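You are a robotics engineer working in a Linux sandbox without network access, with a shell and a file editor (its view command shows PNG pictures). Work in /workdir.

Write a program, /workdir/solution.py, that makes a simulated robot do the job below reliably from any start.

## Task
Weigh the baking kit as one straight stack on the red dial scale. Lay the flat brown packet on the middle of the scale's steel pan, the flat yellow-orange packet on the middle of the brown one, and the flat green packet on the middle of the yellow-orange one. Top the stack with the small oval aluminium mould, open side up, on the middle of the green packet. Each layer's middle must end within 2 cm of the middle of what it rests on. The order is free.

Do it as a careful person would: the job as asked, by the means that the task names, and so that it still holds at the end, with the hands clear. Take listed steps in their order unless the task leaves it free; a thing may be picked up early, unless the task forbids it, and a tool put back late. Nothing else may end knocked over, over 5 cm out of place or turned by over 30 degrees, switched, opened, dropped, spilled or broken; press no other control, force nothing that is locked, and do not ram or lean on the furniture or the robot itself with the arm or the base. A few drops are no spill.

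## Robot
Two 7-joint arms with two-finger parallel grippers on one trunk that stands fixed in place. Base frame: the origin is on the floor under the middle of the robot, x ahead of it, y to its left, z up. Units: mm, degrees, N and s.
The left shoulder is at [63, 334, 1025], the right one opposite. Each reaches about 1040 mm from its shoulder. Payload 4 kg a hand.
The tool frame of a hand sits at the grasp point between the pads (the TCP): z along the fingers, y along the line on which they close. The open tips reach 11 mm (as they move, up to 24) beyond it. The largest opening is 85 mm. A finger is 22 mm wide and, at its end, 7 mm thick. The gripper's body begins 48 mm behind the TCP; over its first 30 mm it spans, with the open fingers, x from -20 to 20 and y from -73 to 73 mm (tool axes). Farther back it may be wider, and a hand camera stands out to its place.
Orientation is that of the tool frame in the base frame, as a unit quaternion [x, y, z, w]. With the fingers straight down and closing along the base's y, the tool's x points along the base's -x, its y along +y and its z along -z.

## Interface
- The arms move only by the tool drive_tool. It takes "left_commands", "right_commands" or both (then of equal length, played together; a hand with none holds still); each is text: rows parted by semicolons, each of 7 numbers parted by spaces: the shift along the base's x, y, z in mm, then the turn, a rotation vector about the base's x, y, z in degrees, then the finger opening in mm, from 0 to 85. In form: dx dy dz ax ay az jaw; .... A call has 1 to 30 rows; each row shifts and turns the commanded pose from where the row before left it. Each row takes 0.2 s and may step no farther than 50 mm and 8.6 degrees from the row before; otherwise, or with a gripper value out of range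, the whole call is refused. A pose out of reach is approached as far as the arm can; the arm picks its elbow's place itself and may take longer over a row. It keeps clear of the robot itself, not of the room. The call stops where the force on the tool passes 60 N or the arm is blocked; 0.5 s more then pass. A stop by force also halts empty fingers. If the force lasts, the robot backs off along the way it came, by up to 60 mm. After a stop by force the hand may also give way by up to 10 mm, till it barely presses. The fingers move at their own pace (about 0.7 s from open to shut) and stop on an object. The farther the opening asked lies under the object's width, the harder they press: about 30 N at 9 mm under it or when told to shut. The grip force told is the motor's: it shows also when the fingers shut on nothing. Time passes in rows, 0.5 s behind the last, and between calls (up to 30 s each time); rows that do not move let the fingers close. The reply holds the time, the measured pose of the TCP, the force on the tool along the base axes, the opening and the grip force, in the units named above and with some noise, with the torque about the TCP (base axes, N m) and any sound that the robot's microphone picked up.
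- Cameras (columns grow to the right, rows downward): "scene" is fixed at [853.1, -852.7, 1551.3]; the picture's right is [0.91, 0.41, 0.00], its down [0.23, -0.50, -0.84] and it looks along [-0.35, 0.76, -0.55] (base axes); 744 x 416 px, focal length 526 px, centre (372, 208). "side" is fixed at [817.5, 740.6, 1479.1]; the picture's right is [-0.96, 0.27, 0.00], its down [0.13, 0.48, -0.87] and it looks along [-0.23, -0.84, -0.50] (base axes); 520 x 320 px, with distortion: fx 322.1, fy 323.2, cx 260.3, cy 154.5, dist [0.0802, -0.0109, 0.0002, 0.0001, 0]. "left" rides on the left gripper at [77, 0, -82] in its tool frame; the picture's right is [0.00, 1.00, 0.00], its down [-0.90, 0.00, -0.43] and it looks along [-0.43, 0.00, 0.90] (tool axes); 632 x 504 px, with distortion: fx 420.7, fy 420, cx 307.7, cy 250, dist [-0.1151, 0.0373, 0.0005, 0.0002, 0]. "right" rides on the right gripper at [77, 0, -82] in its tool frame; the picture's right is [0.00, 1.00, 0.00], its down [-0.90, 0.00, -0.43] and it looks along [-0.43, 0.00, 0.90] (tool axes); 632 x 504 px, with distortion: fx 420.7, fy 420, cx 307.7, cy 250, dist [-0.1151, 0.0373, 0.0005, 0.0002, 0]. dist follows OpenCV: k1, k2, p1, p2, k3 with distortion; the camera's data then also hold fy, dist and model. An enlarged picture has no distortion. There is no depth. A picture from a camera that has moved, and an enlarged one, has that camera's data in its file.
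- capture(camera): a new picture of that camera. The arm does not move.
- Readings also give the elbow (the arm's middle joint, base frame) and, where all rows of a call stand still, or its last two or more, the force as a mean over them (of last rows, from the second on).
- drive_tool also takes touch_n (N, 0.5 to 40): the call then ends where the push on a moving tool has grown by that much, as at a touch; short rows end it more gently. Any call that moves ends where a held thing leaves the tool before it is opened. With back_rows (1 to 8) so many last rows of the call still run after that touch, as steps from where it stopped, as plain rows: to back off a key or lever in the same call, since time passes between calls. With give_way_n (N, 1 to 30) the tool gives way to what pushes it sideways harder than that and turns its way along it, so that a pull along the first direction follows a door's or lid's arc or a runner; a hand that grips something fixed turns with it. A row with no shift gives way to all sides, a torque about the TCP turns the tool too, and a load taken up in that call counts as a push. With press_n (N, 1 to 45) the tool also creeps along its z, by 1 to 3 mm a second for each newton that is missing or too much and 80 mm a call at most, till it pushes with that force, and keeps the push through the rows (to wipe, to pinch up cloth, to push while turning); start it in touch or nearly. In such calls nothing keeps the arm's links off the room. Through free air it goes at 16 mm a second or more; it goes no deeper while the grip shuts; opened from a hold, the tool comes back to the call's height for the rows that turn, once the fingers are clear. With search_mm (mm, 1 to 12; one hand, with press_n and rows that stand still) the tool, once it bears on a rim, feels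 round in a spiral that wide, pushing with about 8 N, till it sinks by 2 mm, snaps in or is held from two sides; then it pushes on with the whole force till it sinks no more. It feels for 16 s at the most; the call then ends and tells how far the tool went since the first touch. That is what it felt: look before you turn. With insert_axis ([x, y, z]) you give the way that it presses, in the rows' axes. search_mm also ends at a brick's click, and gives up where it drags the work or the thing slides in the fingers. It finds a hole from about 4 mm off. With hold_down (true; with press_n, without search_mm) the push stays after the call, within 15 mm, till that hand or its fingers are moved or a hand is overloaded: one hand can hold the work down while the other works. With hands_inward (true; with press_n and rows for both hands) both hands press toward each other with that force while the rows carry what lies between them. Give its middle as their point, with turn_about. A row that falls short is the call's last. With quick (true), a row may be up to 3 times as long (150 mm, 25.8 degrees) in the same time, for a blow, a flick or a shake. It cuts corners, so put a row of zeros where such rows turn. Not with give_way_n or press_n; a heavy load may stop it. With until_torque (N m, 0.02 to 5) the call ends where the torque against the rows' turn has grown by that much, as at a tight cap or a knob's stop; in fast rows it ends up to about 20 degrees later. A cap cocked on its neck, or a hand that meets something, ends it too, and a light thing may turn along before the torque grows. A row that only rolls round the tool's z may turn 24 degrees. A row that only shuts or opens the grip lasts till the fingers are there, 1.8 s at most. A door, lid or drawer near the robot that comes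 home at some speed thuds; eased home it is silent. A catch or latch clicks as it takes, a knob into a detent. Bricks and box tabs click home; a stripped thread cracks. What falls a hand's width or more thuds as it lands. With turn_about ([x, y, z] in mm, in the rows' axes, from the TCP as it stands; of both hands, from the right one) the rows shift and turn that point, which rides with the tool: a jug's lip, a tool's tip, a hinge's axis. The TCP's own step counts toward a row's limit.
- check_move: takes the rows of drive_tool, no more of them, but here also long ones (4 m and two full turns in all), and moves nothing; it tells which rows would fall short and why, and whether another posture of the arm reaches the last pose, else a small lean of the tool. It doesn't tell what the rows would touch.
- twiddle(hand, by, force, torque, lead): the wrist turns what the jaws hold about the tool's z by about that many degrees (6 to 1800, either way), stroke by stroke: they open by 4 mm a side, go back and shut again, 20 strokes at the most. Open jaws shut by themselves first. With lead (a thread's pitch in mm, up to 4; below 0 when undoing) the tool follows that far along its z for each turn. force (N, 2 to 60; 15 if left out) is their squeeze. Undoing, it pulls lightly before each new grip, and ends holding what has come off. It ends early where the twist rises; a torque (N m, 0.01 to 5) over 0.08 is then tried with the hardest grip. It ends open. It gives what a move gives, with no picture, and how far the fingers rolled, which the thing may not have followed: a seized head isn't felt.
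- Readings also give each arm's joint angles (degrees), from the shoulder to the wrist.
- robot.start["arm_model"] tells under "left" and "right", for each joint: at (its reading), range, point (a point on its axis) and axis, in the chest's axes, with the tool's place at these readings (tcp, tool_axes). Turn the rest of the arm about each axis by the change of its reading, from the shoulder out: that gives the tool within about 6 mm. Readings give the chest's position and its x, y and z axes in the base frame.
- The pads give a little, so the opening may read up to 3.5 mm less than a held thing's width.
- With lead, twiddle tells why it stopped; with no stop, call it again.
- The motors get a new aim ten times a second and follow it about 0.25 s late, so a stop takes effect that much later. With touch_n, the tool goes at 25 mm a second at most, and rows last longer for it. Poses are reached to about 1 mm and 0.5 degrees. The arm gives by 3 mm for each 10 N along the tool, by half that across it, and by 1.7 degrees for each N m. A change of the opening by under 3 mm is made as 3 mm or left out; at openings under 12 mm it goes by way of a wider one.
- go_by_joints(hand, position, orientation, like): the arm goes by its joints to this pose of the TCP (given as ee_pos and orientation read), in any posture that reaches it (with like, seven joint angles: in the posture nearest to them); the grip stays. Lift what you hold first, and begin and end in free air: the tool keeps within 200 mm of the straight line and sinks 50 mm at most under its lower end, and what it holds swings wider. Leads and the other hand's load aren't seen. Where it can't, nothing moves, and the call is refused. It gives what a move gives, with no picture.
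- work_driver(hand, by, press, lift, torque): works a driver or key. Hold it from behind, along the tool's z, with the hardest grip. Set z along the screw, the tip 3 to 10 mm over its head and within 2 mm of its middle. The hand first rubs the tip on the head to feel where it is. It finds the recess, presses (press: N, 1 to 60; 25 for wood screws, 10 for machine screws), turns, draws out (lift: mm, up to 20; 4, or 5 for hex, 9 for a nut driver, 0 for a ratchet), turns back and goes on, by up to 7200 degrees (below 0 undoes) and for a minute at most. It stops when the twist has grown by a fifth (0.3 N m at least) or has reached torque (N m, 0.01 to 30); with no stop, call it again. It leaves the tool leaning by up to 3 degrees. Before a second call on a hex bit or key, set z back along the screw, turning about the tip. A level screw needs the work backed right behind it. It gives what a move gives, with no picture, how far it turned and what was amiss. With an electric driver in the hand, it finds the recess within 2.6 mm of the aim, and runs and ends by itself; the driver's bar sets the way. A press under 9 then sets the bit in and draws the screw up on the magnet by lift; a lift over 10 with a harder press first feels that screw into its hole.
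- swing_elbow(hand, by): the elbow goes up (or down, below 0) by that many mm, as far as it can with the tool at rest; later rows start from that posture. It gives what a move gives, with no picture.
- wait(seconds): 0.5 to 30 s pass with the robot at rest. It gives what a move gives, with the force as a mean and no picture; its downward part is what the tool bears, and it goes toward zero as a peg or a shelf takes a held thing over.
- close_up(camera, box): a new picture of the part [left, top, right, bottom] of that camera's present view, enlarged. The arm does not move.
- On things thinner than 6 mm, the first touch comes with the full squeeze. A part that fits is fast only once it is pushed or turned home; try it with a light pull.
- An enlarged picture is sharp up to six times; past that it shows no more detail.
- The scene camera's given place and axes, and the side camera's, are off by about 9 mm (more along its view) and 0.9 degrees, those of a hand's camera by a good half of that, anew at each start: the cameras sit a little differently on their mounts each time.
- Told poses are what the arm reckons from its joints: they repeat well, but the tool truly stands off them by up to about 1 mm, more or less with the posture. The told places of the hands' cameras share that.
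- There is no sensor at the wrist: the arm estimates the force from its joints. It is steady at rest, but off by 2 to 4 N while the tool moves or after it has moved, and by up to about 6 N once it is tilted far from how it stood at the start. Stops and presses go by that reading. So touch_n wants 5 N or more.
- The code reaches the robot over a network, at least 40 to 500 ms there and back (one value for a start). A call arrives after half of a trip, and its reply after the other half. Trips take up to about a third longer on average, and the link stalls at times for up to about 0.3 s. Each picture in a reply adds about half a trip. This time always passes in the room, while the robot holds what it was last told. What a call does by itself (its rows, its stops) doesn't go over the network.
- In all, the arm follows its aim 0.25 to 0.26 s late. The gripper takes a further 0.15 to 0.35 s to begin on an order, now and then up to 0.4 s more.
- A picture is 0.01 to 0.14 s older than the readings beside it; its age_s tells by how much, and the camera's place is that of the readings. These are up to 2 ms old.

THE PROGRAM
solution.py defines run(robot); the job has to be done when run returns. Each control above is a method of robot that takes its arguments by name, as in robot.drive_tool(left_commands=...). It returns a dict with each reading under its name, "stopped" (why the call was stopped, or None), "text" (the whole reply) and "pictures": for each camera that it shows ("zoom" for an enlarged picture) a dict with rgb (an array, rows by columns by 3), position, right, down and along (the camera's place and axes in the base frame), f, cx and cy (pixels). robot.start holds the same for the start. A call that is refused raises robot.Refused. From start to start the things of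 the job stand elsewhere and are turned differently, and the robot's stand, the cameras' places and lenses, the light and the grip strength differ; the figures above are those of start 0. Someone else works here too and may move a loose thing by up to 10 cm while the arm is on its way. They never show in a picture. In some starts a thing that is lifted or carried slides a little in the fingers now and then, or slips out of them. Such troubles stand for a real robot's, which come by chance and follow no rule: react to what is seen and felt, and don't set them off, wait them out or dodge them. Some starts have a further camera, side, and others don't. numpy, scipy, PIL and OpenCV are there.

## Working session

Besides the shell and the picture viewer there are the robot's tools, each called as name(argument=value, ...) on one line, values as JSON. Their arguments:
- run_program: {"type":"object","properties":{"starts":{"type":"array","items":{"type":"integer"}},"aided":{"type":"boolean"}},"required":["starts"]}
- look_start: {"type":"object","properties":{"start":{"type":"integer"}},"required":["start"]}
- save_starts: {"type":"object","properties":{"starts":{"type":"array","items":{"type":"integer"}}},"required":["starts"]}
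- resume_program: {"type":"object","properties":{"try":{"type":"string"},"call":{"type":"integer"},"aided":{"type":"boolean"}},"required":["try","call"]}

Start 0 reads:
clock: 0.0
left_ee_pos: [368.1, 76.0, 1197.0]
left_orientation: [0.0, 1.0, 0.0, 0.0]
left_contact_force: [0.0, 0.0, 0.0]
left_torque: [0.0, 0.0, 0.0]
left_width: 85.2
left_grasp_force: 0.0
left_joint angles: [37.5, 12.9, -2.5, 64.0, 0.6, 103.1, 140.2]
left_elbow: [137.0, 277.0, 1435.0]
right_ee_pos: [297.9, -230.3, 1259.7]
right_orientation: [0.0, 1.0, 0.0, 0.0]
right_contact_force: [0.0, 0.0, 0.0]
right_torque: [0.0, 0.0, 0.0]
right_width: 85.2
right_grasp_force: 0.0
right_joint angles: [79.5, -8.3, 45.5, 71.9, 6.5, 113.8, 148.3]
right_elbow: [57.1, -387.0, 1442.0]
chest position: [0.1, -0.1, 1024.7]
chest axes: [[1.0, 0.0, 0.0], [0.0, 1.0, 0.0], [0.0, 0.0, 1.0]]
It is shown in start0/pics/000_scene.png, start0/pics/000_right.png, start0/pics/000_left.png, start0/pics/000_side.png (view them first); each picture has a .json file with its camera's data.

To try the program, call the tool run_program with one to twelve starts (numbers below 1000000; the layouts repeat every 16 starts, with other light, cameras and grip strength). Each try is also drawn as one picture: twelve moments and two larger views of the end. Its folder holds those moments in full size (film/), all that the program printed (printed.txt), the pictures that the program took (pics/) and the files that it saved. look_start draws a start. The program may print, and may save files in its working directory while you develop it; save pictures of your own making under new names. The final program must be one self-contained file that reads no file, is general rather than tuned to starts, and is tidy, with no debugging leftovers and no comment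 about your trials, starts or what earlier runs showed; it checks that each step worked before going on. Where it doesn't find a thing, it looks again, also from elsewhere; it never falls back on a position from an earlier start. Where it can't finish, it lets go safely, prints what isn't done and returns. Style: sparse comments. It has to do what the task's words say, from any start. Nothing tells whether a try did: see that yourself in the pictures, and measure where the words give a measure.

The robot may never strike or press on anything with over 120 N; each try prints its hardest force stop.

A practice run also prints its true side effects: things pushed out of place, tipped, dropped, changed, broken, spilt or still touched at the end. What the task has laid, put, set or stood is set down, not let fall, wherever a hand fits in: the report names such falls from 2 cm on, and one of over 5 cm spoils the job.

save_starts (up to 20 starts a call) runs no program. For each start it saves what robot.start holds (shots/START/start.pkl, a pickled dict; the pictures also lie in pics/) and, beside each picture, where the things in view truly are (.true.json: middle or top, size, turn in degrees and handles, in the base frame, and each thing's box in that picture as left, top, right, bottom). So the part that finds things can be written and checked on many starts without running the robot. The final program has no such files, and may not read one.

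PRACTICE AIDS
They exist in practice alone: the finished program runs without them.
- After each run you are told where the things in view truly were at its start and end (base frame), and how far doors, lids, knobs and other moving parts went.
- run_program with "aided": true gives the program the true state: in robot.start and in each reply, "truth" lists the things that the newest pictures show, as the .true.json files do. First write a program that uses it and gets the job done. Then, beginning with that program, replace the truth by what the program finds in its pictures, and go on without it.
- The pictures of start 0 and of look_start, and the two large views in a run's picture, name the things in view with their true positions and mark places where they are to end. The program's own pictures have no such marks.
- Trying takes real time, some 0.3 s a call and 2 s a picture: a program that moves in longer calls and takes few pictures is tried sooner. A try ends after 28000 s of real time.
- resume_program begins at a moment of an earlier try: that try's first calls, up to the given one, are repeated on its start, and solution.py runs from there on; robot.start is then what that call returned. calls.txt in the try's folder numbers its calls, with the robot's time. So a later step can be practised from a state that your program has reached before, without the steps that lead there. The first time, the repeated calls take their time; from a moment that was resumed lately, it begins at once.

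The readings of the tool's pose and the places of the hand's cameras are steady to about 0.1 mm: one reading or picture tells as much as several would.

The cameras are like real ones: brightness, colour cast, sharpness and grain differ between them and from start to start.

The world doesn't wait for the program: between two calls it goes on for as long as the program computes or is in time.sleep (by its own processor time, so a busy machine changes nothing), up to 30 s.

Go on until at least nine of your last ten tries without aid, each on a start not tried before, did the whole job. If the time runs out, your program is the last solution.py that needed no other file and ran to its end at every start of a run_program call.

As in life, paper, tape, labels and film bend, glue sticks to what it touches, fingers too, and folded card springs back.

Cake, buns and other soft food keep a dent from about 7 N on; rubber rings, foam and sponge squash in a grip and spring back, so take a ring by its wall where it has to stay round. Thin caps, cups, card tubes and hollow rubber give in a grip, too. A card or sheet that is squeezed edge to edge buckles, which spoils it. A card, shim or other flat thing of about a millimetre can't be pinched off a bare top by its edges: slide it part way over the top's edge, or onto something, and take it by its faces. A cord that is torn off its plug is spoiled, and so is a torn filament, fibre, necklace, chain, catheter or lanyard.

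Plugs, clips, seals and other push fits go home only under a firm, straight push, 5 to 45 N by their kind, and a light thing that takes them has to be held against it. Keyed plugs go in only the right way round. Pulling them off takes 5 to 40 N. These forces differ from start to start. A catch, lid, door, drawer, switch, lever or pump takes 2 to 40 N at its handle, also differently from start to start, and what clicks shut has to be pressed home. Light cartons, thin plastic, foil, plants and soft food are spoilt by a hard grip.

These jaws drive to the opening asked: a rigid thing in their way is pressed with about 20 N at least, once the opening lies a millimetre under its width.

```bash
cd /workdir; ls -laR . | head -50; cat start0/pics/*.json; nproc; python3 -V; pip list 2>/dev/null
```

```text
.:
total 16
drwxr-xr-x  4 agent agent 4096 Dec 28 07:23 .
drwxr-xr-x 22 root  root  4096 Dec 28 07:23 ..
drwxr-xr-x  2 agent agent 4096 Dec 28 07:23 pics
drwxr-xr-x  3 agent agent 4096 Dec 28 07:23 start0

./pics:
total 8
drwxr-xr-x 2 agent agent 4096 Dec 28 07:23 .
drwxr-xr-x 4 agent agent 4096 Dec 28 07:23 ..

./start0:
total 12
drwxr-xr-x 3 agent agent 4096 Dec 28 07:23 .
drwxr-xr-x 4 agent agent 4096 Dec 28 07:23 ..
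drwxr-xr-x 2 agent agent 4096 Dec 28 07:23 pics

./start0/pics:
total 1560
drwxr-xr-x 2 agent agent   4096 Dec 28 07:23 .
drwxr-xr-x 3 agent agent   4096 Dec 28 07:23 ..
-rw-r--r-- 1 agent agent    272 Jan  1  1970 000_left.json
-rw-r--r-- 1 agent agent 388348 Jan  1  1970 000_left.png
-rw-r--r-- 1 agent agent    274 Jan  1  1970 000_right.json
-rw-r--r-- 1 agent agent 389175 Jan  1  1970 000_right.png
-rw-r--r-- 1 agent agent    196 Jan  1  1970 000_scene.json
-rw-r--r-- 1 agent agent 514045 Jan  1  1970 000_scene.png
-rw-r--r-- 1 agent agent    274 Jan  1  1970 000_side.json
-rw-r--r-- 1 agent agent 271457 Jan  1  1970 000_side.png
{"position": [291.6, 76.0, 1278.8], "right": [0.0012, 1.0, -0.0004], "down": [0.9016, -0.0009, 0.4326], "along": [0.4326, -0.0008, -0.9016], "f": 420.7, "cx": 307.7, "cy": 250.0, "fy": 420.0, "dist": [-0.1151, 0.0373, 0.0005, 0.0002, 0], "model": "radial", "age_s": 0.027}{"position": [220.9, -230.2, 1341.1], "right": [0.0018, 1.0, -0.0001], "down": [0.9018, -0.0015, 0.4322], "along": [0.4322, -0.0008, -0.9018], "f": 420.7, "cx": 307.7, "cy": 250.0, "fy": 420.0, "dist": [-0.1151, 0.0373, 0.0005, 0.0002, 0], "model": "radial", "age_s": 0.042}{"position": [853.1, -852.7, 1551.3], "right": [0.9107, 0.4132, 0.0], "down": [0.2272, -0.5008, -0.8352], "along": [-0.3451, 0.7606, -0.5499], "f": 525.5, "cx": 372.0, "cy": 208.0, "age_s": 0.111}{"position": [817.5, 740.6, 1479.1], "right": [-0.9641, 0.2657, 0.0], "down": [0.1325, 0.4808, -0.8668], "along": [-0.2303, -0.8356, -0.4987], "f": 322.1, "cx": 260.3, "cy": 154.5, "fy": 323.2, "dist": [0.0802, -0.0109, 0.0002, 0.0001, 0], "model": "radial", "age_s": 0.124}2
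Python 3.13.15
```

View /workdir/start0/pics/000_scene.png

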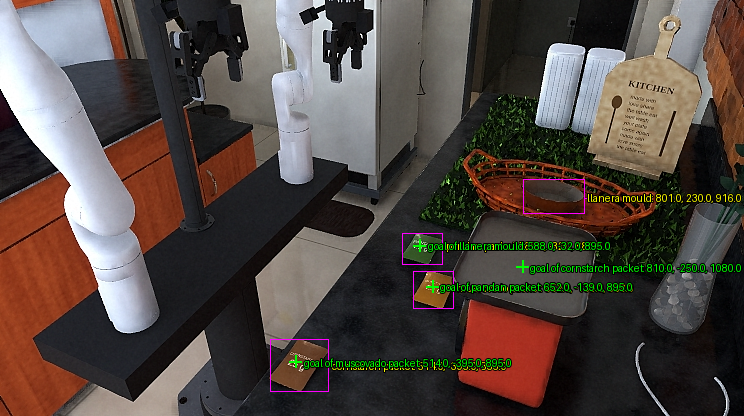

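View /workdir/start0/pics/000_right.png

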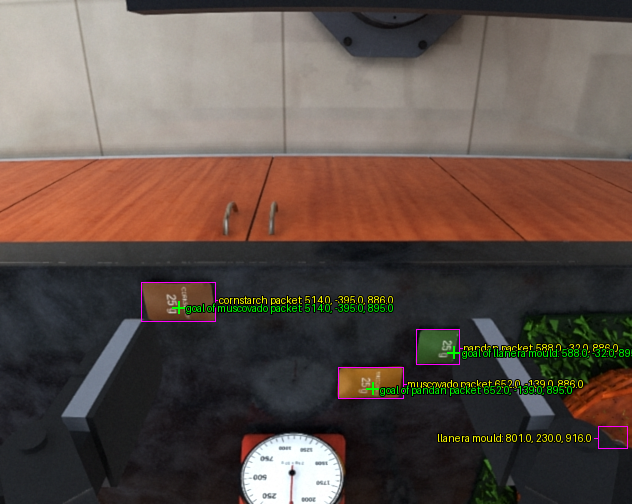

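View /workdir/start0/pics/000_left.png

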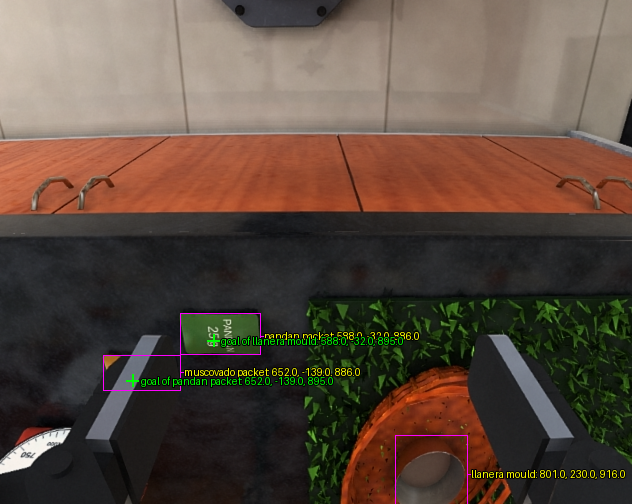

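View /workdir/start0/pics/000_side.png

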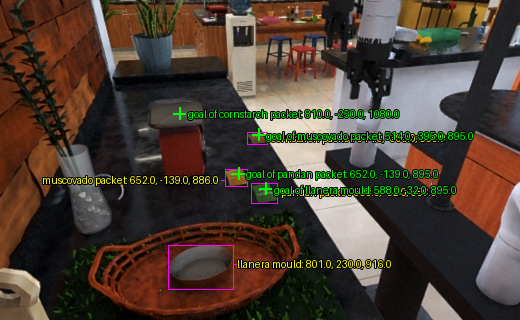

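save_starts(starts=[0,1,2,3,4,5,6,7,8,9,10,11,12,13,14,15])

```text
shots/0: start.pkl, pics/000_scene.true.json, pics/000_right.true.json, pics/000_left.true.json, pics/000_side.true.json
shots/1: start.pkl, pics/000_scene.true.json, pics/000_right.true.json, pics/000_left.true.json, pics/000_side.true.json
shots/2: start.pkl, pics/000_scene.true.json, pics/000_right.true.json, pics/000_left.true.json, pics/000_side.true.json
shots/3: start.pkl, pics/000_scene.true.json, pics/000_right.true.json, pics/000_left.true.json, pics/000_side.true.json
shots/4: start.pkl, pics/000_scene.true.json, pics/000_right.true.json, pics/000_left.true.json, pics/000_side.true.json
shots/5: start.pkl, pics/000_scene.true.json, pics/000_right.true.json, pics/000_left.true.json, pics/000_side.true.json
shots/6: start.pkl, pics/000_scene.true.json, pics/000_right.true.json, pics/000_left.true.json, pics/000_side.true.json
shots/7: start.pkl, pics/000_scene.true.json, pics/000_right.true.json, pics/000_left.true.json, pics/000_side.true.json
shots/8: start.pkl, pics/000_scene.true.json, pics/000_right.true.json, pics/000_left.true.json, pics/000_side.true.json
shots/9: start.pkl, pics/000_scene.true.json, pics/000_right.true.json, pics/000_left.true.json, pics/000_side.true.json
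shots/10: start.pkl, pics/000_scene.true.json, pics/000_right.true.json, pics/000_left.true.json, pics/000_side.true.json
shots/11: start.pkl, pics/000_scene.true.json, pics/000_right.true.json, pics/000_left.true.json, pics/000_side.true.json
shots/12: start.pkl, pics/000_scene.true.json, pics/000_right.true.json, pics/000_left.true.json, pics/000_side.true.json
shots/13: start.pkl, pics/000_scene.true.json, pics/000_right.true.json, pics/000_left.true.json, pics/000_side.true.json
shots/14: start.pkl, pics/000_scene.true.json, pics/000_right.true.json, pics/000_left.true.json, pics/000_side.true.json
shots/15: start.pkl, pics/000_scene.true.json, pics/000_right.true.json, pics/000_left.true.json, pics/000_side.true.json
```

```bash
cd /workdir; ls shots/0 shots/0/pics; cat shots/0/pics/000_scene.true.json; echo; python3 -c "
import pickle,pprint
d=pickle.load(open('shots/0/start.pkl','rb'))
for k,v in d.items():
    if k=='pictures':
        for c,p in v.items(): print(c,{a:(b if a!='rgb' else b.shape) for a,b in p.items()})
    else: print(k,repr(v))
"; python3 -c "
import cv2,scipy,numpy,PIL;print(cv2.__version__,scipy.__version__,numpy.__version__,PIL.__version__)
import importlib
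for m in ['matplotlib','sklearn','skimage','torch']:
    try: importlib.import_module(m); print(m,'ok')
    except Exception as e: print(m,'no')"
```

```text
shots/0:
pics
start.pkl

shots/0/pics:
000_left.json
000_left.png
000_left.true.json
000_right.json
000_right.png
000_right.true.json
000_scene.json
000_scene.png
000_scene.true.json
000_side.json
000_side.png
000_side.true.json
{"time_s": 0.0, "things": [{"name": "cornstarch packet", "centre": [514.0, -395.0, 886.0], "size": [55.0, 83.0, 12.0], "yaw": 0.0, "tilt": 0, "foot_top_z": [880.0, 892.0], "box": [270, 339, 328, 391]}, {"name": "dial scale pan", "top": [810.0, -250.0, 1080.0], "size": [170.0, 140.0], "yaw": -90.0}, {"name": "muscovado packet", "centre": [652.0, -139.0, 886.0], "size": [55.0, 83.0, 12.0], "yaw": 0.0, "tilt": 0, "foot_top_z": [880.0, 892.0], "box": [413, 271, 453, 308]}, {"name": "pandan packet", "centre": [588.0, -32.0, 886.0], "size": [55.0, 83.0, 12.0], "yaw": 0.0, "tilt": 0, "foot_top_z": [880.0, 892.0], "box": [402, 233, 442, 264]}, {"name": "llanera mould", "centre": [801.0, 230.0, 916.0], "size": [133.0, 92.0, 37.0], "yaw": 0.0, "tilt": 0, "foot_top_z": [898.0, 935.0], "box": [523, 179, 584, 213]}]}
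stopped None
text 'clock: 0.0\nleft_ee_pos: [368.1, 76.0, 1197.0]\nleft_orientation: [0.0, 1.0, 0.0, 0.0]\nleft_contact_force: [0.0, 0.0, 0.0]\nleft_torque: [0.0, 0.0, 0.0]\nleft_width: 85.2\nleft_grasp_force: 0.0\nleft_joint angles: [37.5, 12.9, -2.5, 64.0, 0.6, 103.1, 140.2]\nleft_elbow: [137.0, 277.0, 1435.0]\nright_ee_pos: [297.9, -230.3, 1259.7]\nright_orientation: [0.0, 1.0, 0.0, 0.0]\nright_contact_force: [0.0, 0.0, 0.0]\nright_torque: [0.0, 0.0, 0.0]\nright_width: 85.2\nright_grasp_force: 0.0\nright_joint angles: [79.5, -8.3, 45.5, 71.9, 6.5, 113.8, 148.3]\nright_elbow: [57.1, -387.0, 1442.0]\nchest position: [0.1, -0.1, 1024.7]\nchest axes: [[1.0, 0.0, 0.0], [0.0, 1.0, 0.0], [0.0, 0.0, 1.0]]'
clock 0.0
left_ee_pos [368.1, 76.0, 1197.0]
left_orientation [0.0, 1.0, 0.0, 0.0]
left_contact_force [0.0, 0.0, 0.0]
left_torque [0.0, 0.0, 0.0]
left_width 85.2
left_grasp_force 0.0
left_joint angles [37.5, 12.9, -2.5, 64.0, 0.6, 103.1, 140.2]
left_elbow [137.0, 277.0, 1435.0]
right_ee_pos [297.9, -230.3, 1259.7]
right_orientation [0.0, 1.0, 0.0, 0.0]
right_contact_force [0.0, 0.0, 0.0]
right_torque [0.0, 0.0, 0.0]
right_width 85.2
right_grasp_force 0.0
right_joint angles [79.5, -8.3, 45.5, 71.9, 6.5, 113.8, 148.3]
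right_elbow [57.1, -387.0, 1442.0]
chest position [0.1, -0.1, 1024.7]
chest axes [[1.0, 0.0, 0.0], [0.0, 1.0, 0.0], [0.0, 0.0, 1.0]]
scene {'position': array([ 853.1, -852.7, 1551.3]), 'right': array([0.9107, 0.4132, 0.    ]), 'down': array([ 0.2272, -0.5008, -0.8352]), 'along': array([-0.3451,  0.7606, -0.5499]), 'f': 525.5, 'cx': 372.0, 'cy': 208.0, 'age_s': 0.111, 'rgb': (416, 744, 3)}
right {'position': array([ 220.9, -230.2, 1341.1]), 'right': array([ 1.8e-03,  1.0e+00, -1.0e-04]), 'down': array([ 0.9018, -0.0015,  0.4322]), 'along': array([ 4.322e-01, -8.000e-04, -9.018e-01]), 'f': 420.7, 'cx': 307.7, 'cy': 250.0, 'fy': 420.0, 'dist': array([-0.1151,  0.0373,  0.0005,  0.0002,  0.    ]), 'model': 'radial', 'age_s': 0.042, 'rgb': (504, 632, 3)}
left {'position': array([ 291.6,   76. , 1278.8]), 'right': array([ 1.2e-03,  1.0e+00, -4.0e-04]), 'down': array([ 9.016e-01, -9.000e-04,  4.326e-01]), 'along': array([ 4.326e-01, -8.000e-04, -9.016e-01]), 'f': 420.7, 'cx': 307.7, 'cy': 250.0, 'fy': 420.0, 'dist': array([-0.1151,  0.0373,  0.0005,  0.0002,  0.    ]), 'model': 'radial', 'age_s': 0.027, 'rgb': (504, 632, 3)}
side {'position': array([ 817.5,  740.6, 1479.1]), 'right': array([-0.9641,  0.2657,  0.    ]), 'down': array([ 0.1325,  0.4808, -0.8668]), 'along': array([-0.2303, -0.8356, -0.4987]), 'f': 322.1, 'cx': 260.3, 'cy': 154.5, 'fy': 323.2, 'dist': array([ 0.0802, -0.0109,  0.0002,  0.0001,  0.    ]), 'model': 'radial', 'age_s': 0.124, 'rgb': (320, 520, 3)}
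arm_model {'left': {'at': [37.5, 12.88, -2.51, 63.98, 0.56, 103.13, 140.2], 'range': [[-175.0, 175.0], [-126.0, 126.0], [-175.0, 175.0], [2.0, 145.0], [-175.0, 175.0], [-117.0, 117.0], [-175.0, 175.0]], 'point': [[60.0, 330.0, -128.4], [63.3, 334.3, 0.0], [104.4, 310.8, 205.1], [137.5, 277.3, 410.2], [289.3, 142.5, 457.7], [368.4, 76.3, 481.8], [368.3, 76.1, 314.3]], 'axis': [[0.0, 0.0, -1.0], [0.6087, 0.7934, 0.0], [0.1769, -0.1357, 0.9748], [0.642, 0.7666, -0.0098], [0.748, -0.6235, 0.2274], [0.6403, 0.7681, -0.0003], [0.0, -0.0004, -1.0]], 'slides': [False, False, False, False, False, False, False], 'tcp': [368.3, 76.0, 172.3], 'tool_axes': [[-1.0, 0.0003, 0.0], [0.0003, 1.0, -0.0004], [0.0, -0.0004, -1.0]]}, 'right': {'at': [79.5, -8.32, 45.54, 71.93, 6.46, 113.79, 148.3], 'range': [[-175.0, 175.0], [-126.0, 126.0], [-175.0, 175.0], [2.0, 145.0], [-175.0, 175.0], [-117.0, 117.0], [-175.0, 175.0]], 'point': [[60.0, -330.0, -128.4], [65.3, -331.0, 0.0], [66.0, -362.1, 208.2], [56.9, -386.7, 417.0], [215.7, -281.4, 501.7], [298.1, -230.4, 544.4], [298.0, -230.2, 376.9]], 'axis': [[0.0, 0.0, 1.0], [-0.9832, 0.1823, 0.0], [0.0264, 0.1422, -0.9895], [-0.56, 0.822, 0.1032], [-0.7791, -0.4801, -0.4032], [-0.5247, 0.8513, 0.0003], [0.0003, -0.0001, 1.0]], 'slides': [False, False, False, False, False, False, False], 'tcp': [298.0, -230.2, 234.9], 'tool_axes': [[-1.0, 0.0009, 0.0003], [0.0009, 1.0, 0.0001], [-0.0003, 0.0001, -1.0]]}}
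4.12.0 1.16.1 2.3.5 12.3.0
matplotlib no
sklearn no
skimage no
torch no
```

```bash
cd /workdir; cat > dump.py <<'E'
import json,glob,pickle,sys
for s in map(int,sys.argv[1:]):
    d=pickle.load(open(f'shots/{s}/start.pkl','rb'))
    print('==',s,list(d['pictures']),d['left_ee_pos'],d['right_ee_pos'],d['chest position'], d['pictures']['scene']['position'],d['pictures']['scene']['f'],d['pictures']['scene']['rgb'].shape,d['pictures']['left']['f'],d['pictures']['left']['rgb'].shape)
    t=json.load(open(f'shots/{s}/pics/000_scene.true.json'))
    print(json.dumps(t)[:1500])
E
python3 dump.py $(seq 0 15)
```

```text
== 0 ['scene', 'right', 'left', 'side'] [368.1, 76.0, 1197.0] [297.9, -230.3, 1259.7] [0.1, -0.1, 1024.7] [ 853.1 -852.7 1551.3] 525.5 (416, 744, 3) 420.7 (504, 632, 3)
{"time_s": 0.0, "things": [{"name": "cornstarch packet", "centre": [514.0, -395.0, 886.0], "size": [55.0, 83.0, 12.0], "yaw": 0.0, "tilt": 0, "foot_top_z": [880.0, 892.0], "box": [270, 339, 328, 391]}, {"name": "dial scale pan", "top": [810.0, -250.0, 1080.0], "size": [170.0, 140.0], "yaw": -90.0}, {"name": "muscovado packet", "centre": [652.0, -139.0, 886.0], "size": [55.0, 83.0, 12.0], "yaw": 0.0, "tilt": 0, "foot_top_z": [880.0, 892.0], "box": [413, 271, 453, 308]}, {"name": "pandan packet", "centre": [588.0, -32.0, 886.0], "size": [55.0, 83.0, 12.0], "yaw": 0.0, "tilt": 0, "foot_top_z": [880.0, 892.0], "box": [402, 233, 442, 264]}, {"name": "llanera mould", "centre": [801.0, 230.0, 916.0], "size": [133.0, 92.0, 37.0], "yaw": 0.0, "tilt": 0, "foot_top_z": [898.0, 935.0], "box": [523, 179, 584, 213]}]}
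== 1 ['scene', 'right', 'left', 'side'] [341.4, 157.7, 1197.2] [337.4, -167.3, 1196.9] [0.1, -0.2, 1024.8] [1140.1  420.5 1710.8] 423.6 (416, 744, 3) 420.7 (504, 632, 3)
{"time_s": 0.0, "things": [{"name": "cornstarch packet", "centre": [628.0, -191.0, 886.0], "size": [55.0, 83.0, 12.0], "yaw": 0.0, "tilt": 0, "foot_top_z": [880.0, 892.0], "box": [278, 180, 316, 206]}, {"name": "dial scale pan", "top": [810.0, -200.0, 1080.0], "size": [170.0, 140.0], "yaw": -90.0}, {"name": "muscovado packet", "centre": [542.0, -146.0, 886.0], "size": [55.0, 83.0, 12.0], "yaw": 0.0, "tilt": 0, "foot_top_z": [880.0, 892.0], "box": [311, 169, 348, 193]}, {"name": "pandan packet", "centre": [740.0, 70.0, 886.0], "size": [55.0, 83.0, 12.0], "yaw": 0.0, "tilt": 0, "foot_top_z": [880.0, 892.0], "box": [327, 251, 371, 286]}, {"name": "llanera mould", "centre": [740.0, 374.0, 916.0], "size": [133.0, 92.0, 37.0], "yaw": 0.0, "tilt": 0, "foot_top_z": [898.0, 935.0], "box": [445, 302, 497, 361]}]}
== 2 ['scene', 'right', 'left', 'side'] [337.0, 166.3, 1196.8] [310.2, -574.8, 1197.0] [0.1, 0.1, 1024.9] [1086.9  252.7 1908.2] 398.6 (416, 744, 3) 420.7 (504, 632, 3)
{"time_s": 0.0, "things": [{"name": "cornstarch packet", "centre": [662.0, -149.0, 886.0], "size": [55.0, 83.0, 12.0], "yaw": 0.0, "tilt": 0, "foot_top_z": [880.0, 892.0], "box": [291, 225, 326, 252]}, {"name": "dial scale pan", "top": [810.0, -250.0, 1080.0], "size": [170.0, 140.0], "yaw": -90.0}, {"name": "muscovado packet", "centre": [504.0, -124.0, 886.0], "size": [55.0, 83.0, 12.0], "yaw": 0.0, "tilt": 0, "foot_top_z": [880.0, 892.0], "box": [325, 190, 358, 214]}, {"name": "pandan packet", "centre": [539.0, 96.0, 886.0], "size": [55.0, 83.0, 12.0], "yaw": 0.0, "tilt": 0, "foot_top_z": [880.0, 892.0], "box": [385, 225, 420, 252]}, {"name":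 "llanera mould", "centre": [740.0, 357.0, 916.0], "size": [133.0, 92.0, 37.0], "yaw": 0.0, "tilt": 0, "foot_top_z": [898.0, 935.0], "box": [449, 310, 489, 363]}]}
== 3 ['scene', 'right', 'left', 'side'] [358.8, 112.6, 1197.3] [322.9, -192.3, 1197.3] [0.2, -0.1, 1024.8] [ 862.4 -774.4 1610.6] 406.4 (416, 744, 3) 420.7 (504, 632, 3)
{"time_s": 0.0, "things": [{"name": "cornstarch packet", "centre": [836.0, -374.0, 886.0], "size": [55.0, 83.0, 12.0], "yaw": 0.0, "tilt": 0, "foot_top_z": [880.0, 892.0], "box": [427, 339, 469, 391]}, {"name": "dial scale pan", "top": [810.0, -200.0, 1080.0], "size": [170.0, 140.0], "yaw": -90.0}, {"name": "muscovado packet", "centre": [561.0, -103.0, 886.0], "size": [55.0, 83.0, 12.0], "yaw": 0.0, "tilt": 0, "foot_top_z": [880.0, 892.0], "box": [352, 216, 386, 244]}, {"name": "pandan packet", "centre": [645.0, 36.0, 886.0], "size": [55.0, 83.0, 12.0], "yaw": 0.0, "tilt": 0, "foot_top_z": [880.0, 892.0], "box": [403, 192, 432, 217]}, {"name": "llanera mould", "centre": [789.0, 280.0, 916.0], "size": [133.0, 92.0, 37.0], "yaw": 0.0, "tilt": 0, "foot_top_z": [898.0, 935.0], "box": [469, 144, 516, 171]}]}
== 4 ['scene', 'right', 'left', 'side'] [368.5, 77.0, 1197.0] [291.3, -592.7, 1196.7] [-0.1, -0.1, 1024.8] [ 628.9  723.8 1649.9] 405.4 (416, 744, 3) 420.7 (504, 632, 3)
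{"time_s": 0.0, "things": [{"name": "cornstarch packet", "centre": [607.0, -307.0, 886.0], "size": [55.0, 83.0, 12.0], "yaw": 0.0, "tilt": 0, "foot_top_z": [880.0, 892.0], "box": [347, 176, 366, 193]}, {"name": "dial scale pan", "top": [810.0, -250.0, 1080.0], "size": [170.0, 140.0], "yaw": -90.0}, {"name": "muscovado packet", "centre": [636.0, -196.0, 886.0], "size": [55.0, 83.0, 12.0], "yaw": 0.0, "tilt": 0, "foot_top_z": [880.0, 892.0], "box": [338, 197, 358, 217]}, {"name": "pandan packet", "centre": [839.0, 79.0, 886.0], "size": [55.0, 83.0, 12.0], "yaw": 0.0, "tilt": 0, "foot_top_z": [880.0, 892.0], "box": [252, 269, 280, 299]}, {"name": "llanera mould", "centre": [740.0, 308.0, 916.0], "size": [133.0, 92.0, 37.0], "yaw": 0.0, "tilt": 0, "foot_top_z": [898.0, 935.0], "box": [264, 336, 333, 385]}]}
== 5 ['scene', 'right', 'left', 'side'] [373.0, 49.9, 1197.0] [296.3, -231.7, 1251.8] [0.2, -0.2, 1024.7] [ 264.7 -721.4 1599.1] 433.8 (416, 744, 3) 420.7 (504, 632, 3)
{"time_s": 0.0, "things": [{"name": "cornstarch packet", "centre": [644.0, -299.0, 886.0], "size": [55.0, 83.0, 12.0], "yaw": 0.0, "tilt": 0, "foot_top_z": [880.0, 892.0], "box": [402, 292, 449, 334]}, {"name": "dial scale pan", "top": [810.0, -300.0, 1080.0], "size": [170.0, 140.0], "yaw": -90.0}, {"name": "muscovado packet", "centre": [519.0, -343.0, 886.0], "size": [55.0, 83.0, 12.0], "yaw": 0.0, "tilt": 0, "foot_top_z": [880.0, 892.0], "box": [360, 333, 410, 383]}, {"name": "pandan packet", "centre": [686.0, -96.0, 886.0], "size": [55.0, 83.0, 12.0], "yaw": 0.0, "tilt": 0, "foot_top_z": [880.0, 892.0], "box": [370, 231, 409, 261]}, {"name": "llanera mould", "centre": [771.0, 180.0, 916.0], "size": [133.0, 92.0, 37.0], "yaw": 0.0, "tilt": 0, "foot_top_z": [898.0, 935.0], "box": [340, 154, 384, 182]}]}
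== 6 ['scene', 'right', 'left', 'side'] [347.6, 143.8, 1196.9] [344.8, -149.2, 1197.6] [0.0, 0.0, 1024.7] [ 750.4  562.6 1659.9] 398.2 (416, 744, 3) 420.7 (504, 632, 3)
{"time_s": 0.0, "things": [{"name": "cornstarch packet", "centre": [688.0, -151.0, 886.0], "size": [55.0, 83.0, 12.0], "yaw": 0.0, "tilt": 0, "foot_top_z": [880.0, 892.0], "box": [306, 203, 334, 231]}, {"name": "dial scale pan", "top": [810.0, -250.0, 1080.0], "size": [170.0, 140.0], "yaw": -90.0}, {"name": "muscovado packet", "centre": [544.0, -113.0, 886.0], "size": [55.0, 83.0, 12.0], "yaw": 0.0, "tilt": 0, "foot_top_z": [880.0, 892.0], "box": [361, 202, 391, 230]}, {"name": "pandan packet", "centre": [740.0, 15.0, 886.0], "size": [55.0, 83.0, 12.0], "yaw": 0.0, "tilt": 0, "foot_top_z": [880.0, 892.0], "box": [297, 254, 327, 290]}, {"name": "llanera mould", "centre": [671.0, 230.0, 916.0], "size": [133.0, 92.0, 37.0], "yaw": 0.0, "tilt": 0, "foot_top_z": [898.0, 935.0], "box": [330, 315, 398, 365]}, {"name": "rattan basket", "centre": [671.0, 230.0, 933.0], "size": [415.0, 232.0, 82.0], "yaw": -6.0, "tilt": 0, "foot_top_z": [892.0, 974.0], "box": [252, 284, 474, 403]}]}
== 7 ['scene', 'right', 'left', 'side'] [366.6, 86.0, 1196.7] [290.7, -592.3, 1197.1] [-0.0, -0.0, 1024.7] [ 518.8  653.5 1759.7] 431.7 (416, 744, 3) 420.7 (504, 632, 3)
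{"time_s": 0.0, "things": [{"name": "cornstarch packet", "centre": [663.0, -381.0, 886.0], "size": [55.0, 83.0, 12.0], "yaw": 0.0, "tilt": 0, "foot_top_z": [880.0, 892.0], "box": [376, 151, 398, 171]}, {"name": "dial scale pan", "top": [810.0, -200.0, 1080.0], "size": [170.0, 140.0], "yaw": -90.0}, {"name": "muscovado packet", "centre": [637.0, -63.0, 886.0], "size": [55.0, 83.0, 12.0], "yaw": 0.0, "tilt": 0, "foot_top_z": [880.0, 892.0], "box": [363, 224, 390, 253]}, {"name": "pandan packet", "centre": [757.0, -25.0, 886.0], "size": [55.0, 83.0, 12.0], "yaw": 0.0, "tilt": 0, "foot_top_z": [880.0, 892.0], "box": [315, 229, 344, 257]}, {"name": "llanera mould", "centre": [740.0, 320.0, 916.0], "size": [133.0, 92.0, 37.0], "yaw": 0.0, "tilt": 0, "foot_top_z": [898.0, 935.0], "box": [260, 338, 325, 385]}]}
== 8 ['scene', 'right', 'left', 'side'] [365.5, 89.3, 1196.8] [266.9, -612.9, 1197.5] [0.1, 0.1, 1024.8] [ 242.9 -843.6 1750.3] 459.9 (416, 744, 3) 420.7 (504, 632, 3)
{"time_s": 0.0, "things": [{"name": "cornstarch packet", "centre": [630.0, -468.0, 886.0], "size": [55.0, 83.0, 12.0], "yaw": 0.0, "tilt": 0, "foot_top_z": [880.0, 892.0], "box": [437, 334, 484, 379]}, {"name": "dial scale pan", "top": [810.0, -250.0, 1080.0], "size": [170.0, 140.0], "yaw": -90.0}, {"name": "muscovado packet", "centre": [680.0, -140.0, 886.0], "size": [55.0, 83.0, 12.0], "yaw": 0.0, "tilt": 0, "foot_top_z": [880.0, 892.0], "box": [385, 232, 420, 261]}, {"name": "pandan packet", "centre": [792.0, -107.0, 886.0], "size": [55.0, 83.0, 12.0], "yaw": 0.0, "tilt": 0, "foot_top_z": [880.0, 892.0], "box": [415, 212, 435, 238]}, {"name": "llanera mould", "centre": [740.0, 272.0, 916.0], "size": [133.0, 92.0, 37.0], "yaw": 0.0, "tilt": 0, "foot_top_z": [898.0, 935.0], "box": [334, 136, 374, 162]}]}
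== 9 ['scene', 'right', 'left', 'side'] [356.4, 120.3, 1197.5] [319.4, -198.7, 1197.1] [-0.3, -0.0, 1024.7] [ 961.5  505.3 1818.6] 386.9 (416, 744, 3) 420.7 (504, 632, 3)
{"time_s": 0.0, "things": [{"name": "cornstarch packet", "centre": [571.0, -338.0, 886.0], "size": [55.0, 83.0, 12.0], "yaw": 0.0, "tilt": 0, "foot_top_z": [880.0, 892.0], "box": [283, 118, 312, 140]}, {"name": "dial scale pan", "top": [810.0, -200.0, 1080.0], "size": [170.0, 140.0], "yaw": -90.0}, {"name": "muscovado packet", "centre": [497.0, -168.0, 886.0], "size": [55.0, 83.0, 12.0], "yaw": 0.0, "tilt": 0, "foot_top_z": [880.0, 892.0], "box": [332, 136, 362, 161]}, {"name": "pandan packet", "centre": [661.0, -47.0, 886.0], "size": [55.0, 83.0, 12.0], "yaw": 0.0, "tilt": 0, "foot_top_z": [880.0, 892.0], "box": [312, 186, 345, 215]}, {"name": "llanera mould", "centre": [740.0, 386.0, 916.0], "size": [133.0, 92.0, 37.0], "yaw": 0.0, "tilt": 0, "foot_top_z": [898.0, 935.0], "box": [386, 306, 437, 355]}]}
== 10 ['scene', 'right', 'left', 'side'] [373.4, 268.8, 1196.9] [343.1, -535.9, 1197.1] [-0.3, -0.1, 1025.1] [ 882.8 -591.3 1899.6] 491.8 (416, 744, 3) 420.7 (504, 632, 3)
{"time_s": 0.0, "things": [{"name": "cornstarch packet", "centre": [772.0, -206.0, 886.0], "size": [55.0, 83.0, 12.0], "yaw": 0.0, "tilt": 0, "foot_top_z": [880.0, 892.0], "box": [414, 345, 459, 393]}, {"name": "dial scale pan", "top": [810.0, -50.0, 1080.0], "size": [170.0, 140.0], "yaw": -90.0}, {"name": "muscovado packet", "centre": [560.0, 61.0, 886.0], "size": [55.0, 83.0, 12.0], "yaw": 0.0, "tilt": 0, "foot_top_z": [880.0, 892.0], "box": [409, 219, 446, 252]}, {"name": "pandan packet", "centre": [698.0, 215.0, 886.0], "size": [55.0, 83.0, 12.0], "yaw": 0.0, "tilt": 0, "foot_top_z": [880.0, 892.0], "box": [488, 210, 524, 233]}, {"name":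 "llanera mould", "centre": [694.0, 430.0, 916.0], "size": [133.0, 92.0, 37.0], "yaw": 0.0, "tilt": 0, "foot_top_z": [898.0, 935.0], "box": [525, 150, 572, 186]}]}
== 11 ['scene', 'right', 'left', 'side'] [364.2, 96.2, 1197.2] [280.3, -602.0, 1197.0] [0.1, -0.0, 1024.8] [1045.4 -858.1 1620. ] 526.3 (416, 744, 3) 420.7 (504, 632, 3)
{"time_s": 0.0, "things": [{"name": "cornstarch packet", "centre": [754.0, -376.0, 886.0], "size": [55.0, 83.0, 12.0], "yaw": 0.0, "tilt": 0, "foot_top_z": [880.0, 892.0], "box": [400, 333, 457, 383]}, {"name": "dial scale pan", "top": [810.0, -200.0, 1080.0], "size": [170.0, 140.0], "yaw": -90.0}, {"name": "muscovado packet", "centre": [496.0, -218.0, 886.0], "size": [55.0, 83.0, 12.0], "yaw": 0.0, "tilt": 0, "foot_top_z": [880.0, 892.0], "box": [351, 229, 398, 261]}, {"name": "pandan packet", "centre": [552.0, 47.0, 886.0], "size": [55.0, 83.0, 12.0], "yaw": 0.0, "tilt": 0, "foot_top_z": [880.0, 892.0], "box": [446, 188, 486, 213]}, {"name": "llanera mould", "centre": [771.0, 280.0, 916.0], "size": [133.0, 92.0, 37.0], "yaw": 0.0, "tilt": 0, "foot_top_z": [898.0, 935.0], "box": [573, 163, 630, 199]}]}
== 12 ['scene', 'right', 'left', 'side'] [364.7, 93.4, 1197.1] [262.6, -615.6, 1217.5] [0.0, -0.0, 1024.9] [ 482.5 -902.4 1773. ] 458.0 (416, 744, 3) 420.7 (504, 632, 3)
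{"time_s": 0.0, "things": [{"name": "cornstarch packet", "centre": [707.0, -394.0, 886.0], "size": [55.0, 83.0, 12.0], "yaw": 0.0, "tilt": 0, "foot_top_z": [880.0, 892.0], "box": [443, 325, 476, 363]}, {"name": "dial scale pan", "top": [810.0, -250.0, 1080.0], "size": [170.0, 140.0], "yaw": -90.0}, {"name": "muscovado packet", "centre": [504.0, -191.0, 886.0], "size": [55.0, 83.0, 12.0], "yaw": 0.0, "tilt": 0, "foot_top_z": [880.0, 892.0], "box": [351, 259, 375, 289]}, {"name": "pandan packet", "centre": [687.0, -157.0, 886.0], "size": [55.0, 83.0, 12.0], "yaw": 0.0, "tilt": 0, "foot_top_z": [880.0, 892.0], "box": [420, 247, 448, 275]}, {"name": "llanera mould", "centre": [740.0, 282.0, 916.0], "size": [133.0, 92.0, 37.0], "yaw": 0.0, "tilt": 0, "foot_top_z": [898.0, 935.0], "box": [410, 136, 452, 160]}]}
== 13 ['scene', 'right', 'left', 'side'] [361.6, 102.0, 1197.0] [363.0, -282.3, 1196.9] [0.0, -0.0, 1024.7] [ 473.7 -836.9 1588.7] 397.7 (416, 744, 3) 420.7 (504, 632, 3)
{"time_s": 0.0, "things": [{"name": "cornstarch packet", "centre": [529.0, -430.0, 886.0], "size": [55.0, 83.0, 12.0], "yaw": 0.0, "tilt": 0, "foot_top_z": [880.0, 892.0], "box": [364, 334, 400, 380]}, {"name": "dial scale pan", "top": [810.0, -250.0, 1080.0], "size": [170.0, 140.0], "yaw": -90.0}, {"name": "muscovado packet", "centre": [649.0, -187.0, 886.0], "size": [55.0, 83.0, 12.0], "yaw": 0.0, "tilt": 0, "foot_top_z": [880.0, 892.0], "box": [402, 244, 432, 273]}, {"name": "pandan packet", "centre": [777.0, -28.0, 886.0], "size": [55.0, 83.0, 12.0], "yaw": 0.0, "tilt": 0, "foot_top_z": [880.0, 892.0], "box": [437, 201, 462, 224]}, {"name": "llanera mould", "centre": [693.0, 230.0, 916.0], "size": [133.0, 92.0, 37.0], "yaw": 0.0, "tilt": 0, "foot_top_z": [898.0, 935.0], "box": [383, 143, 425, 167]}]}
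== 14 ['scene', 'right', 'left', 'side'] [364.6, 92.5, 1197.0] [306.7, -217.7, 1242.4] [0.0, -0.1, 1025.0] [1115.1  336.7 1751.7] 391.2 (416, 744, 3) 420.7 (504, 632, 3)
{"time_s": 0.0, "things": [{"name": "cornstarch packet", "centre": [499.0, -438.0, 886.0], "size": [55.0, 83.0, 12.0], "yaw": 0.0, "tilt": 0, "foot_top_z": [880.0, 892.0], "box": [283, 145, 314, 165]}, {"name": "dial scale pan", "top": [810.0, -250.0, 1080.0], "size": [170.0, 140.0], "yaw": -90.0}, {"name": "muscovado packet", "centre": [557.0, -220.0, 886.0], "size": [55.0, 83.0, 12.0], "yaw": 0.0, "tilt": 0, "foot_top_z": [880.0, 892.0], "box": [320, 183, 354, 207]}, {"name": "pandan packet", "centre": [645.0, -41.0, 886.0], "size": [55.0, 83.0, 12.0], "yaw": 0.0, "tilt": 0, "foot_top_z": [880.0, 892.0], "box": [348, 230, 385, 259]}, {"name": "llanera mould", "centre": [800.0, 230.0, 916.0], "size": [133.0, 92.0, 37.0], "yaw": 0.0, "tilt": 0, "foot_top_z": [898.0, 935.0], "box": [397, 315, 446, 370]}]}
== 15 ['scene', 'right', 'left', 'side'] [357.4, 117.1, 1196.7] [385.1, -251.5, 1197.5] [0.1, 0.2, 1024.9] [1051.1  264.5 1830.6] 427.1 (416, 744, 3) 420.7 (504, 632, 3)
{"time_s": 0.0, "things": [{"name": "cornstarch packet", "centre": [537.0, -248.0, 886.0], "size": [55.0, 83.0, 12.0], "yaw": 0.0, "tilt": 0, "foot_top_z": [880.0, 892.0], "box": [294, 151, 331, 178]}, {"name": "dial scale pan", "top": [810.0, -300.0, 1080.0], "size": [170.0, 140.0], "yaw": -90.0}, {"name": "muscovado packet", "centre": [615.0, -251.0, 886.0], "size": [55.0, 83.0, 12.0], "yaw": 0.0, "tilt": 0, "foot_top_z": [880.0, 892.0], "box": [275, 169, 313, 198]}, {"name": "pandan packet", "centre": [665.0, 36.0, 886.0], "size": [55.0, 83.0, 12.0], "yaw": 0.0, "tilt": 0, "foot_top_z": [880.0, 892.0], "box": [353, 234, 396, 269]}, {"name":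 "llanera mould", "centre": [740.0, 305.0, 916.0], "size": [133.0, 92.0, 37.0], "yaw": 0.0, "tilt": 0, "foot_top_z": [898.0, 935.0], "box": [439, 303, 488, 363]}, {"name": "scale pan", "centre": [810.0, -300.0, 1081.0], "moves": "slides", "axis": [0.0, 0.0, -1.0], "now": -0.0, "shut_open": [-3.0, 24.0], "box": [143, 139, 261, 233]}]}
```

```bash
cd /workdir; cat > mont.py <<'E'
import sys,cv2,numpy as np
def mont(files,out,cols,w=None):
    ims=[cv2.imread(f) if isinstance(f,str) else f for f in files]
    w=w or ims[0].shape[1]
    ims=[cv2.resize(i,(w,int(i.shape[0]*w/i.shape[1])),interpolation=cv2.INTER_AREA if w<i.shape[1] else cv2.INTER_CUBIC) for i in ims]
    h=max(i.shape[0] for i in ims)
    rows=-(-len(ims)//cols)
    M=np.zeros((rows*h,cols*w,3),np.uint8)
    for k,i in enumerate(ims): M[k//cols*h:k//cols*h+i.shape[0],k%cols*w:(k%cols+1)*w]=i
    cv2.imwrite(out,M)
if __name__=='__main__':
    mont(sys.argv[4:],sys.argv[1],int(sys.argv[2]),int(sys.argv[3]))
E
mkdir -p v; python3 mont.py v/a.png 2 744 shots/{0,1,2,3,4,5}/pics/000_scene.png; python3 mont.py v/b.png 2 744 shots/{6,7,8,9,10,11}/pics/000_scene.png;  python3 mont.py v/c.png 2 744 shots/{12,13,14,15}/pics/000_scene.png; grep -h -o '"name": "[a-z ]*"' shots/*/pics/*.true.json | sort | uniq -c
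```

```text
     64 "name": "cornstarch packet"
     64 "name": "dial scale pan"
     64 "name": "llanera mould"
     64 "name": "muscovado packet"
     64 "name": "pandan packet"
      4 "name": "rattan basket"
      4 "name": "scale pan"
```

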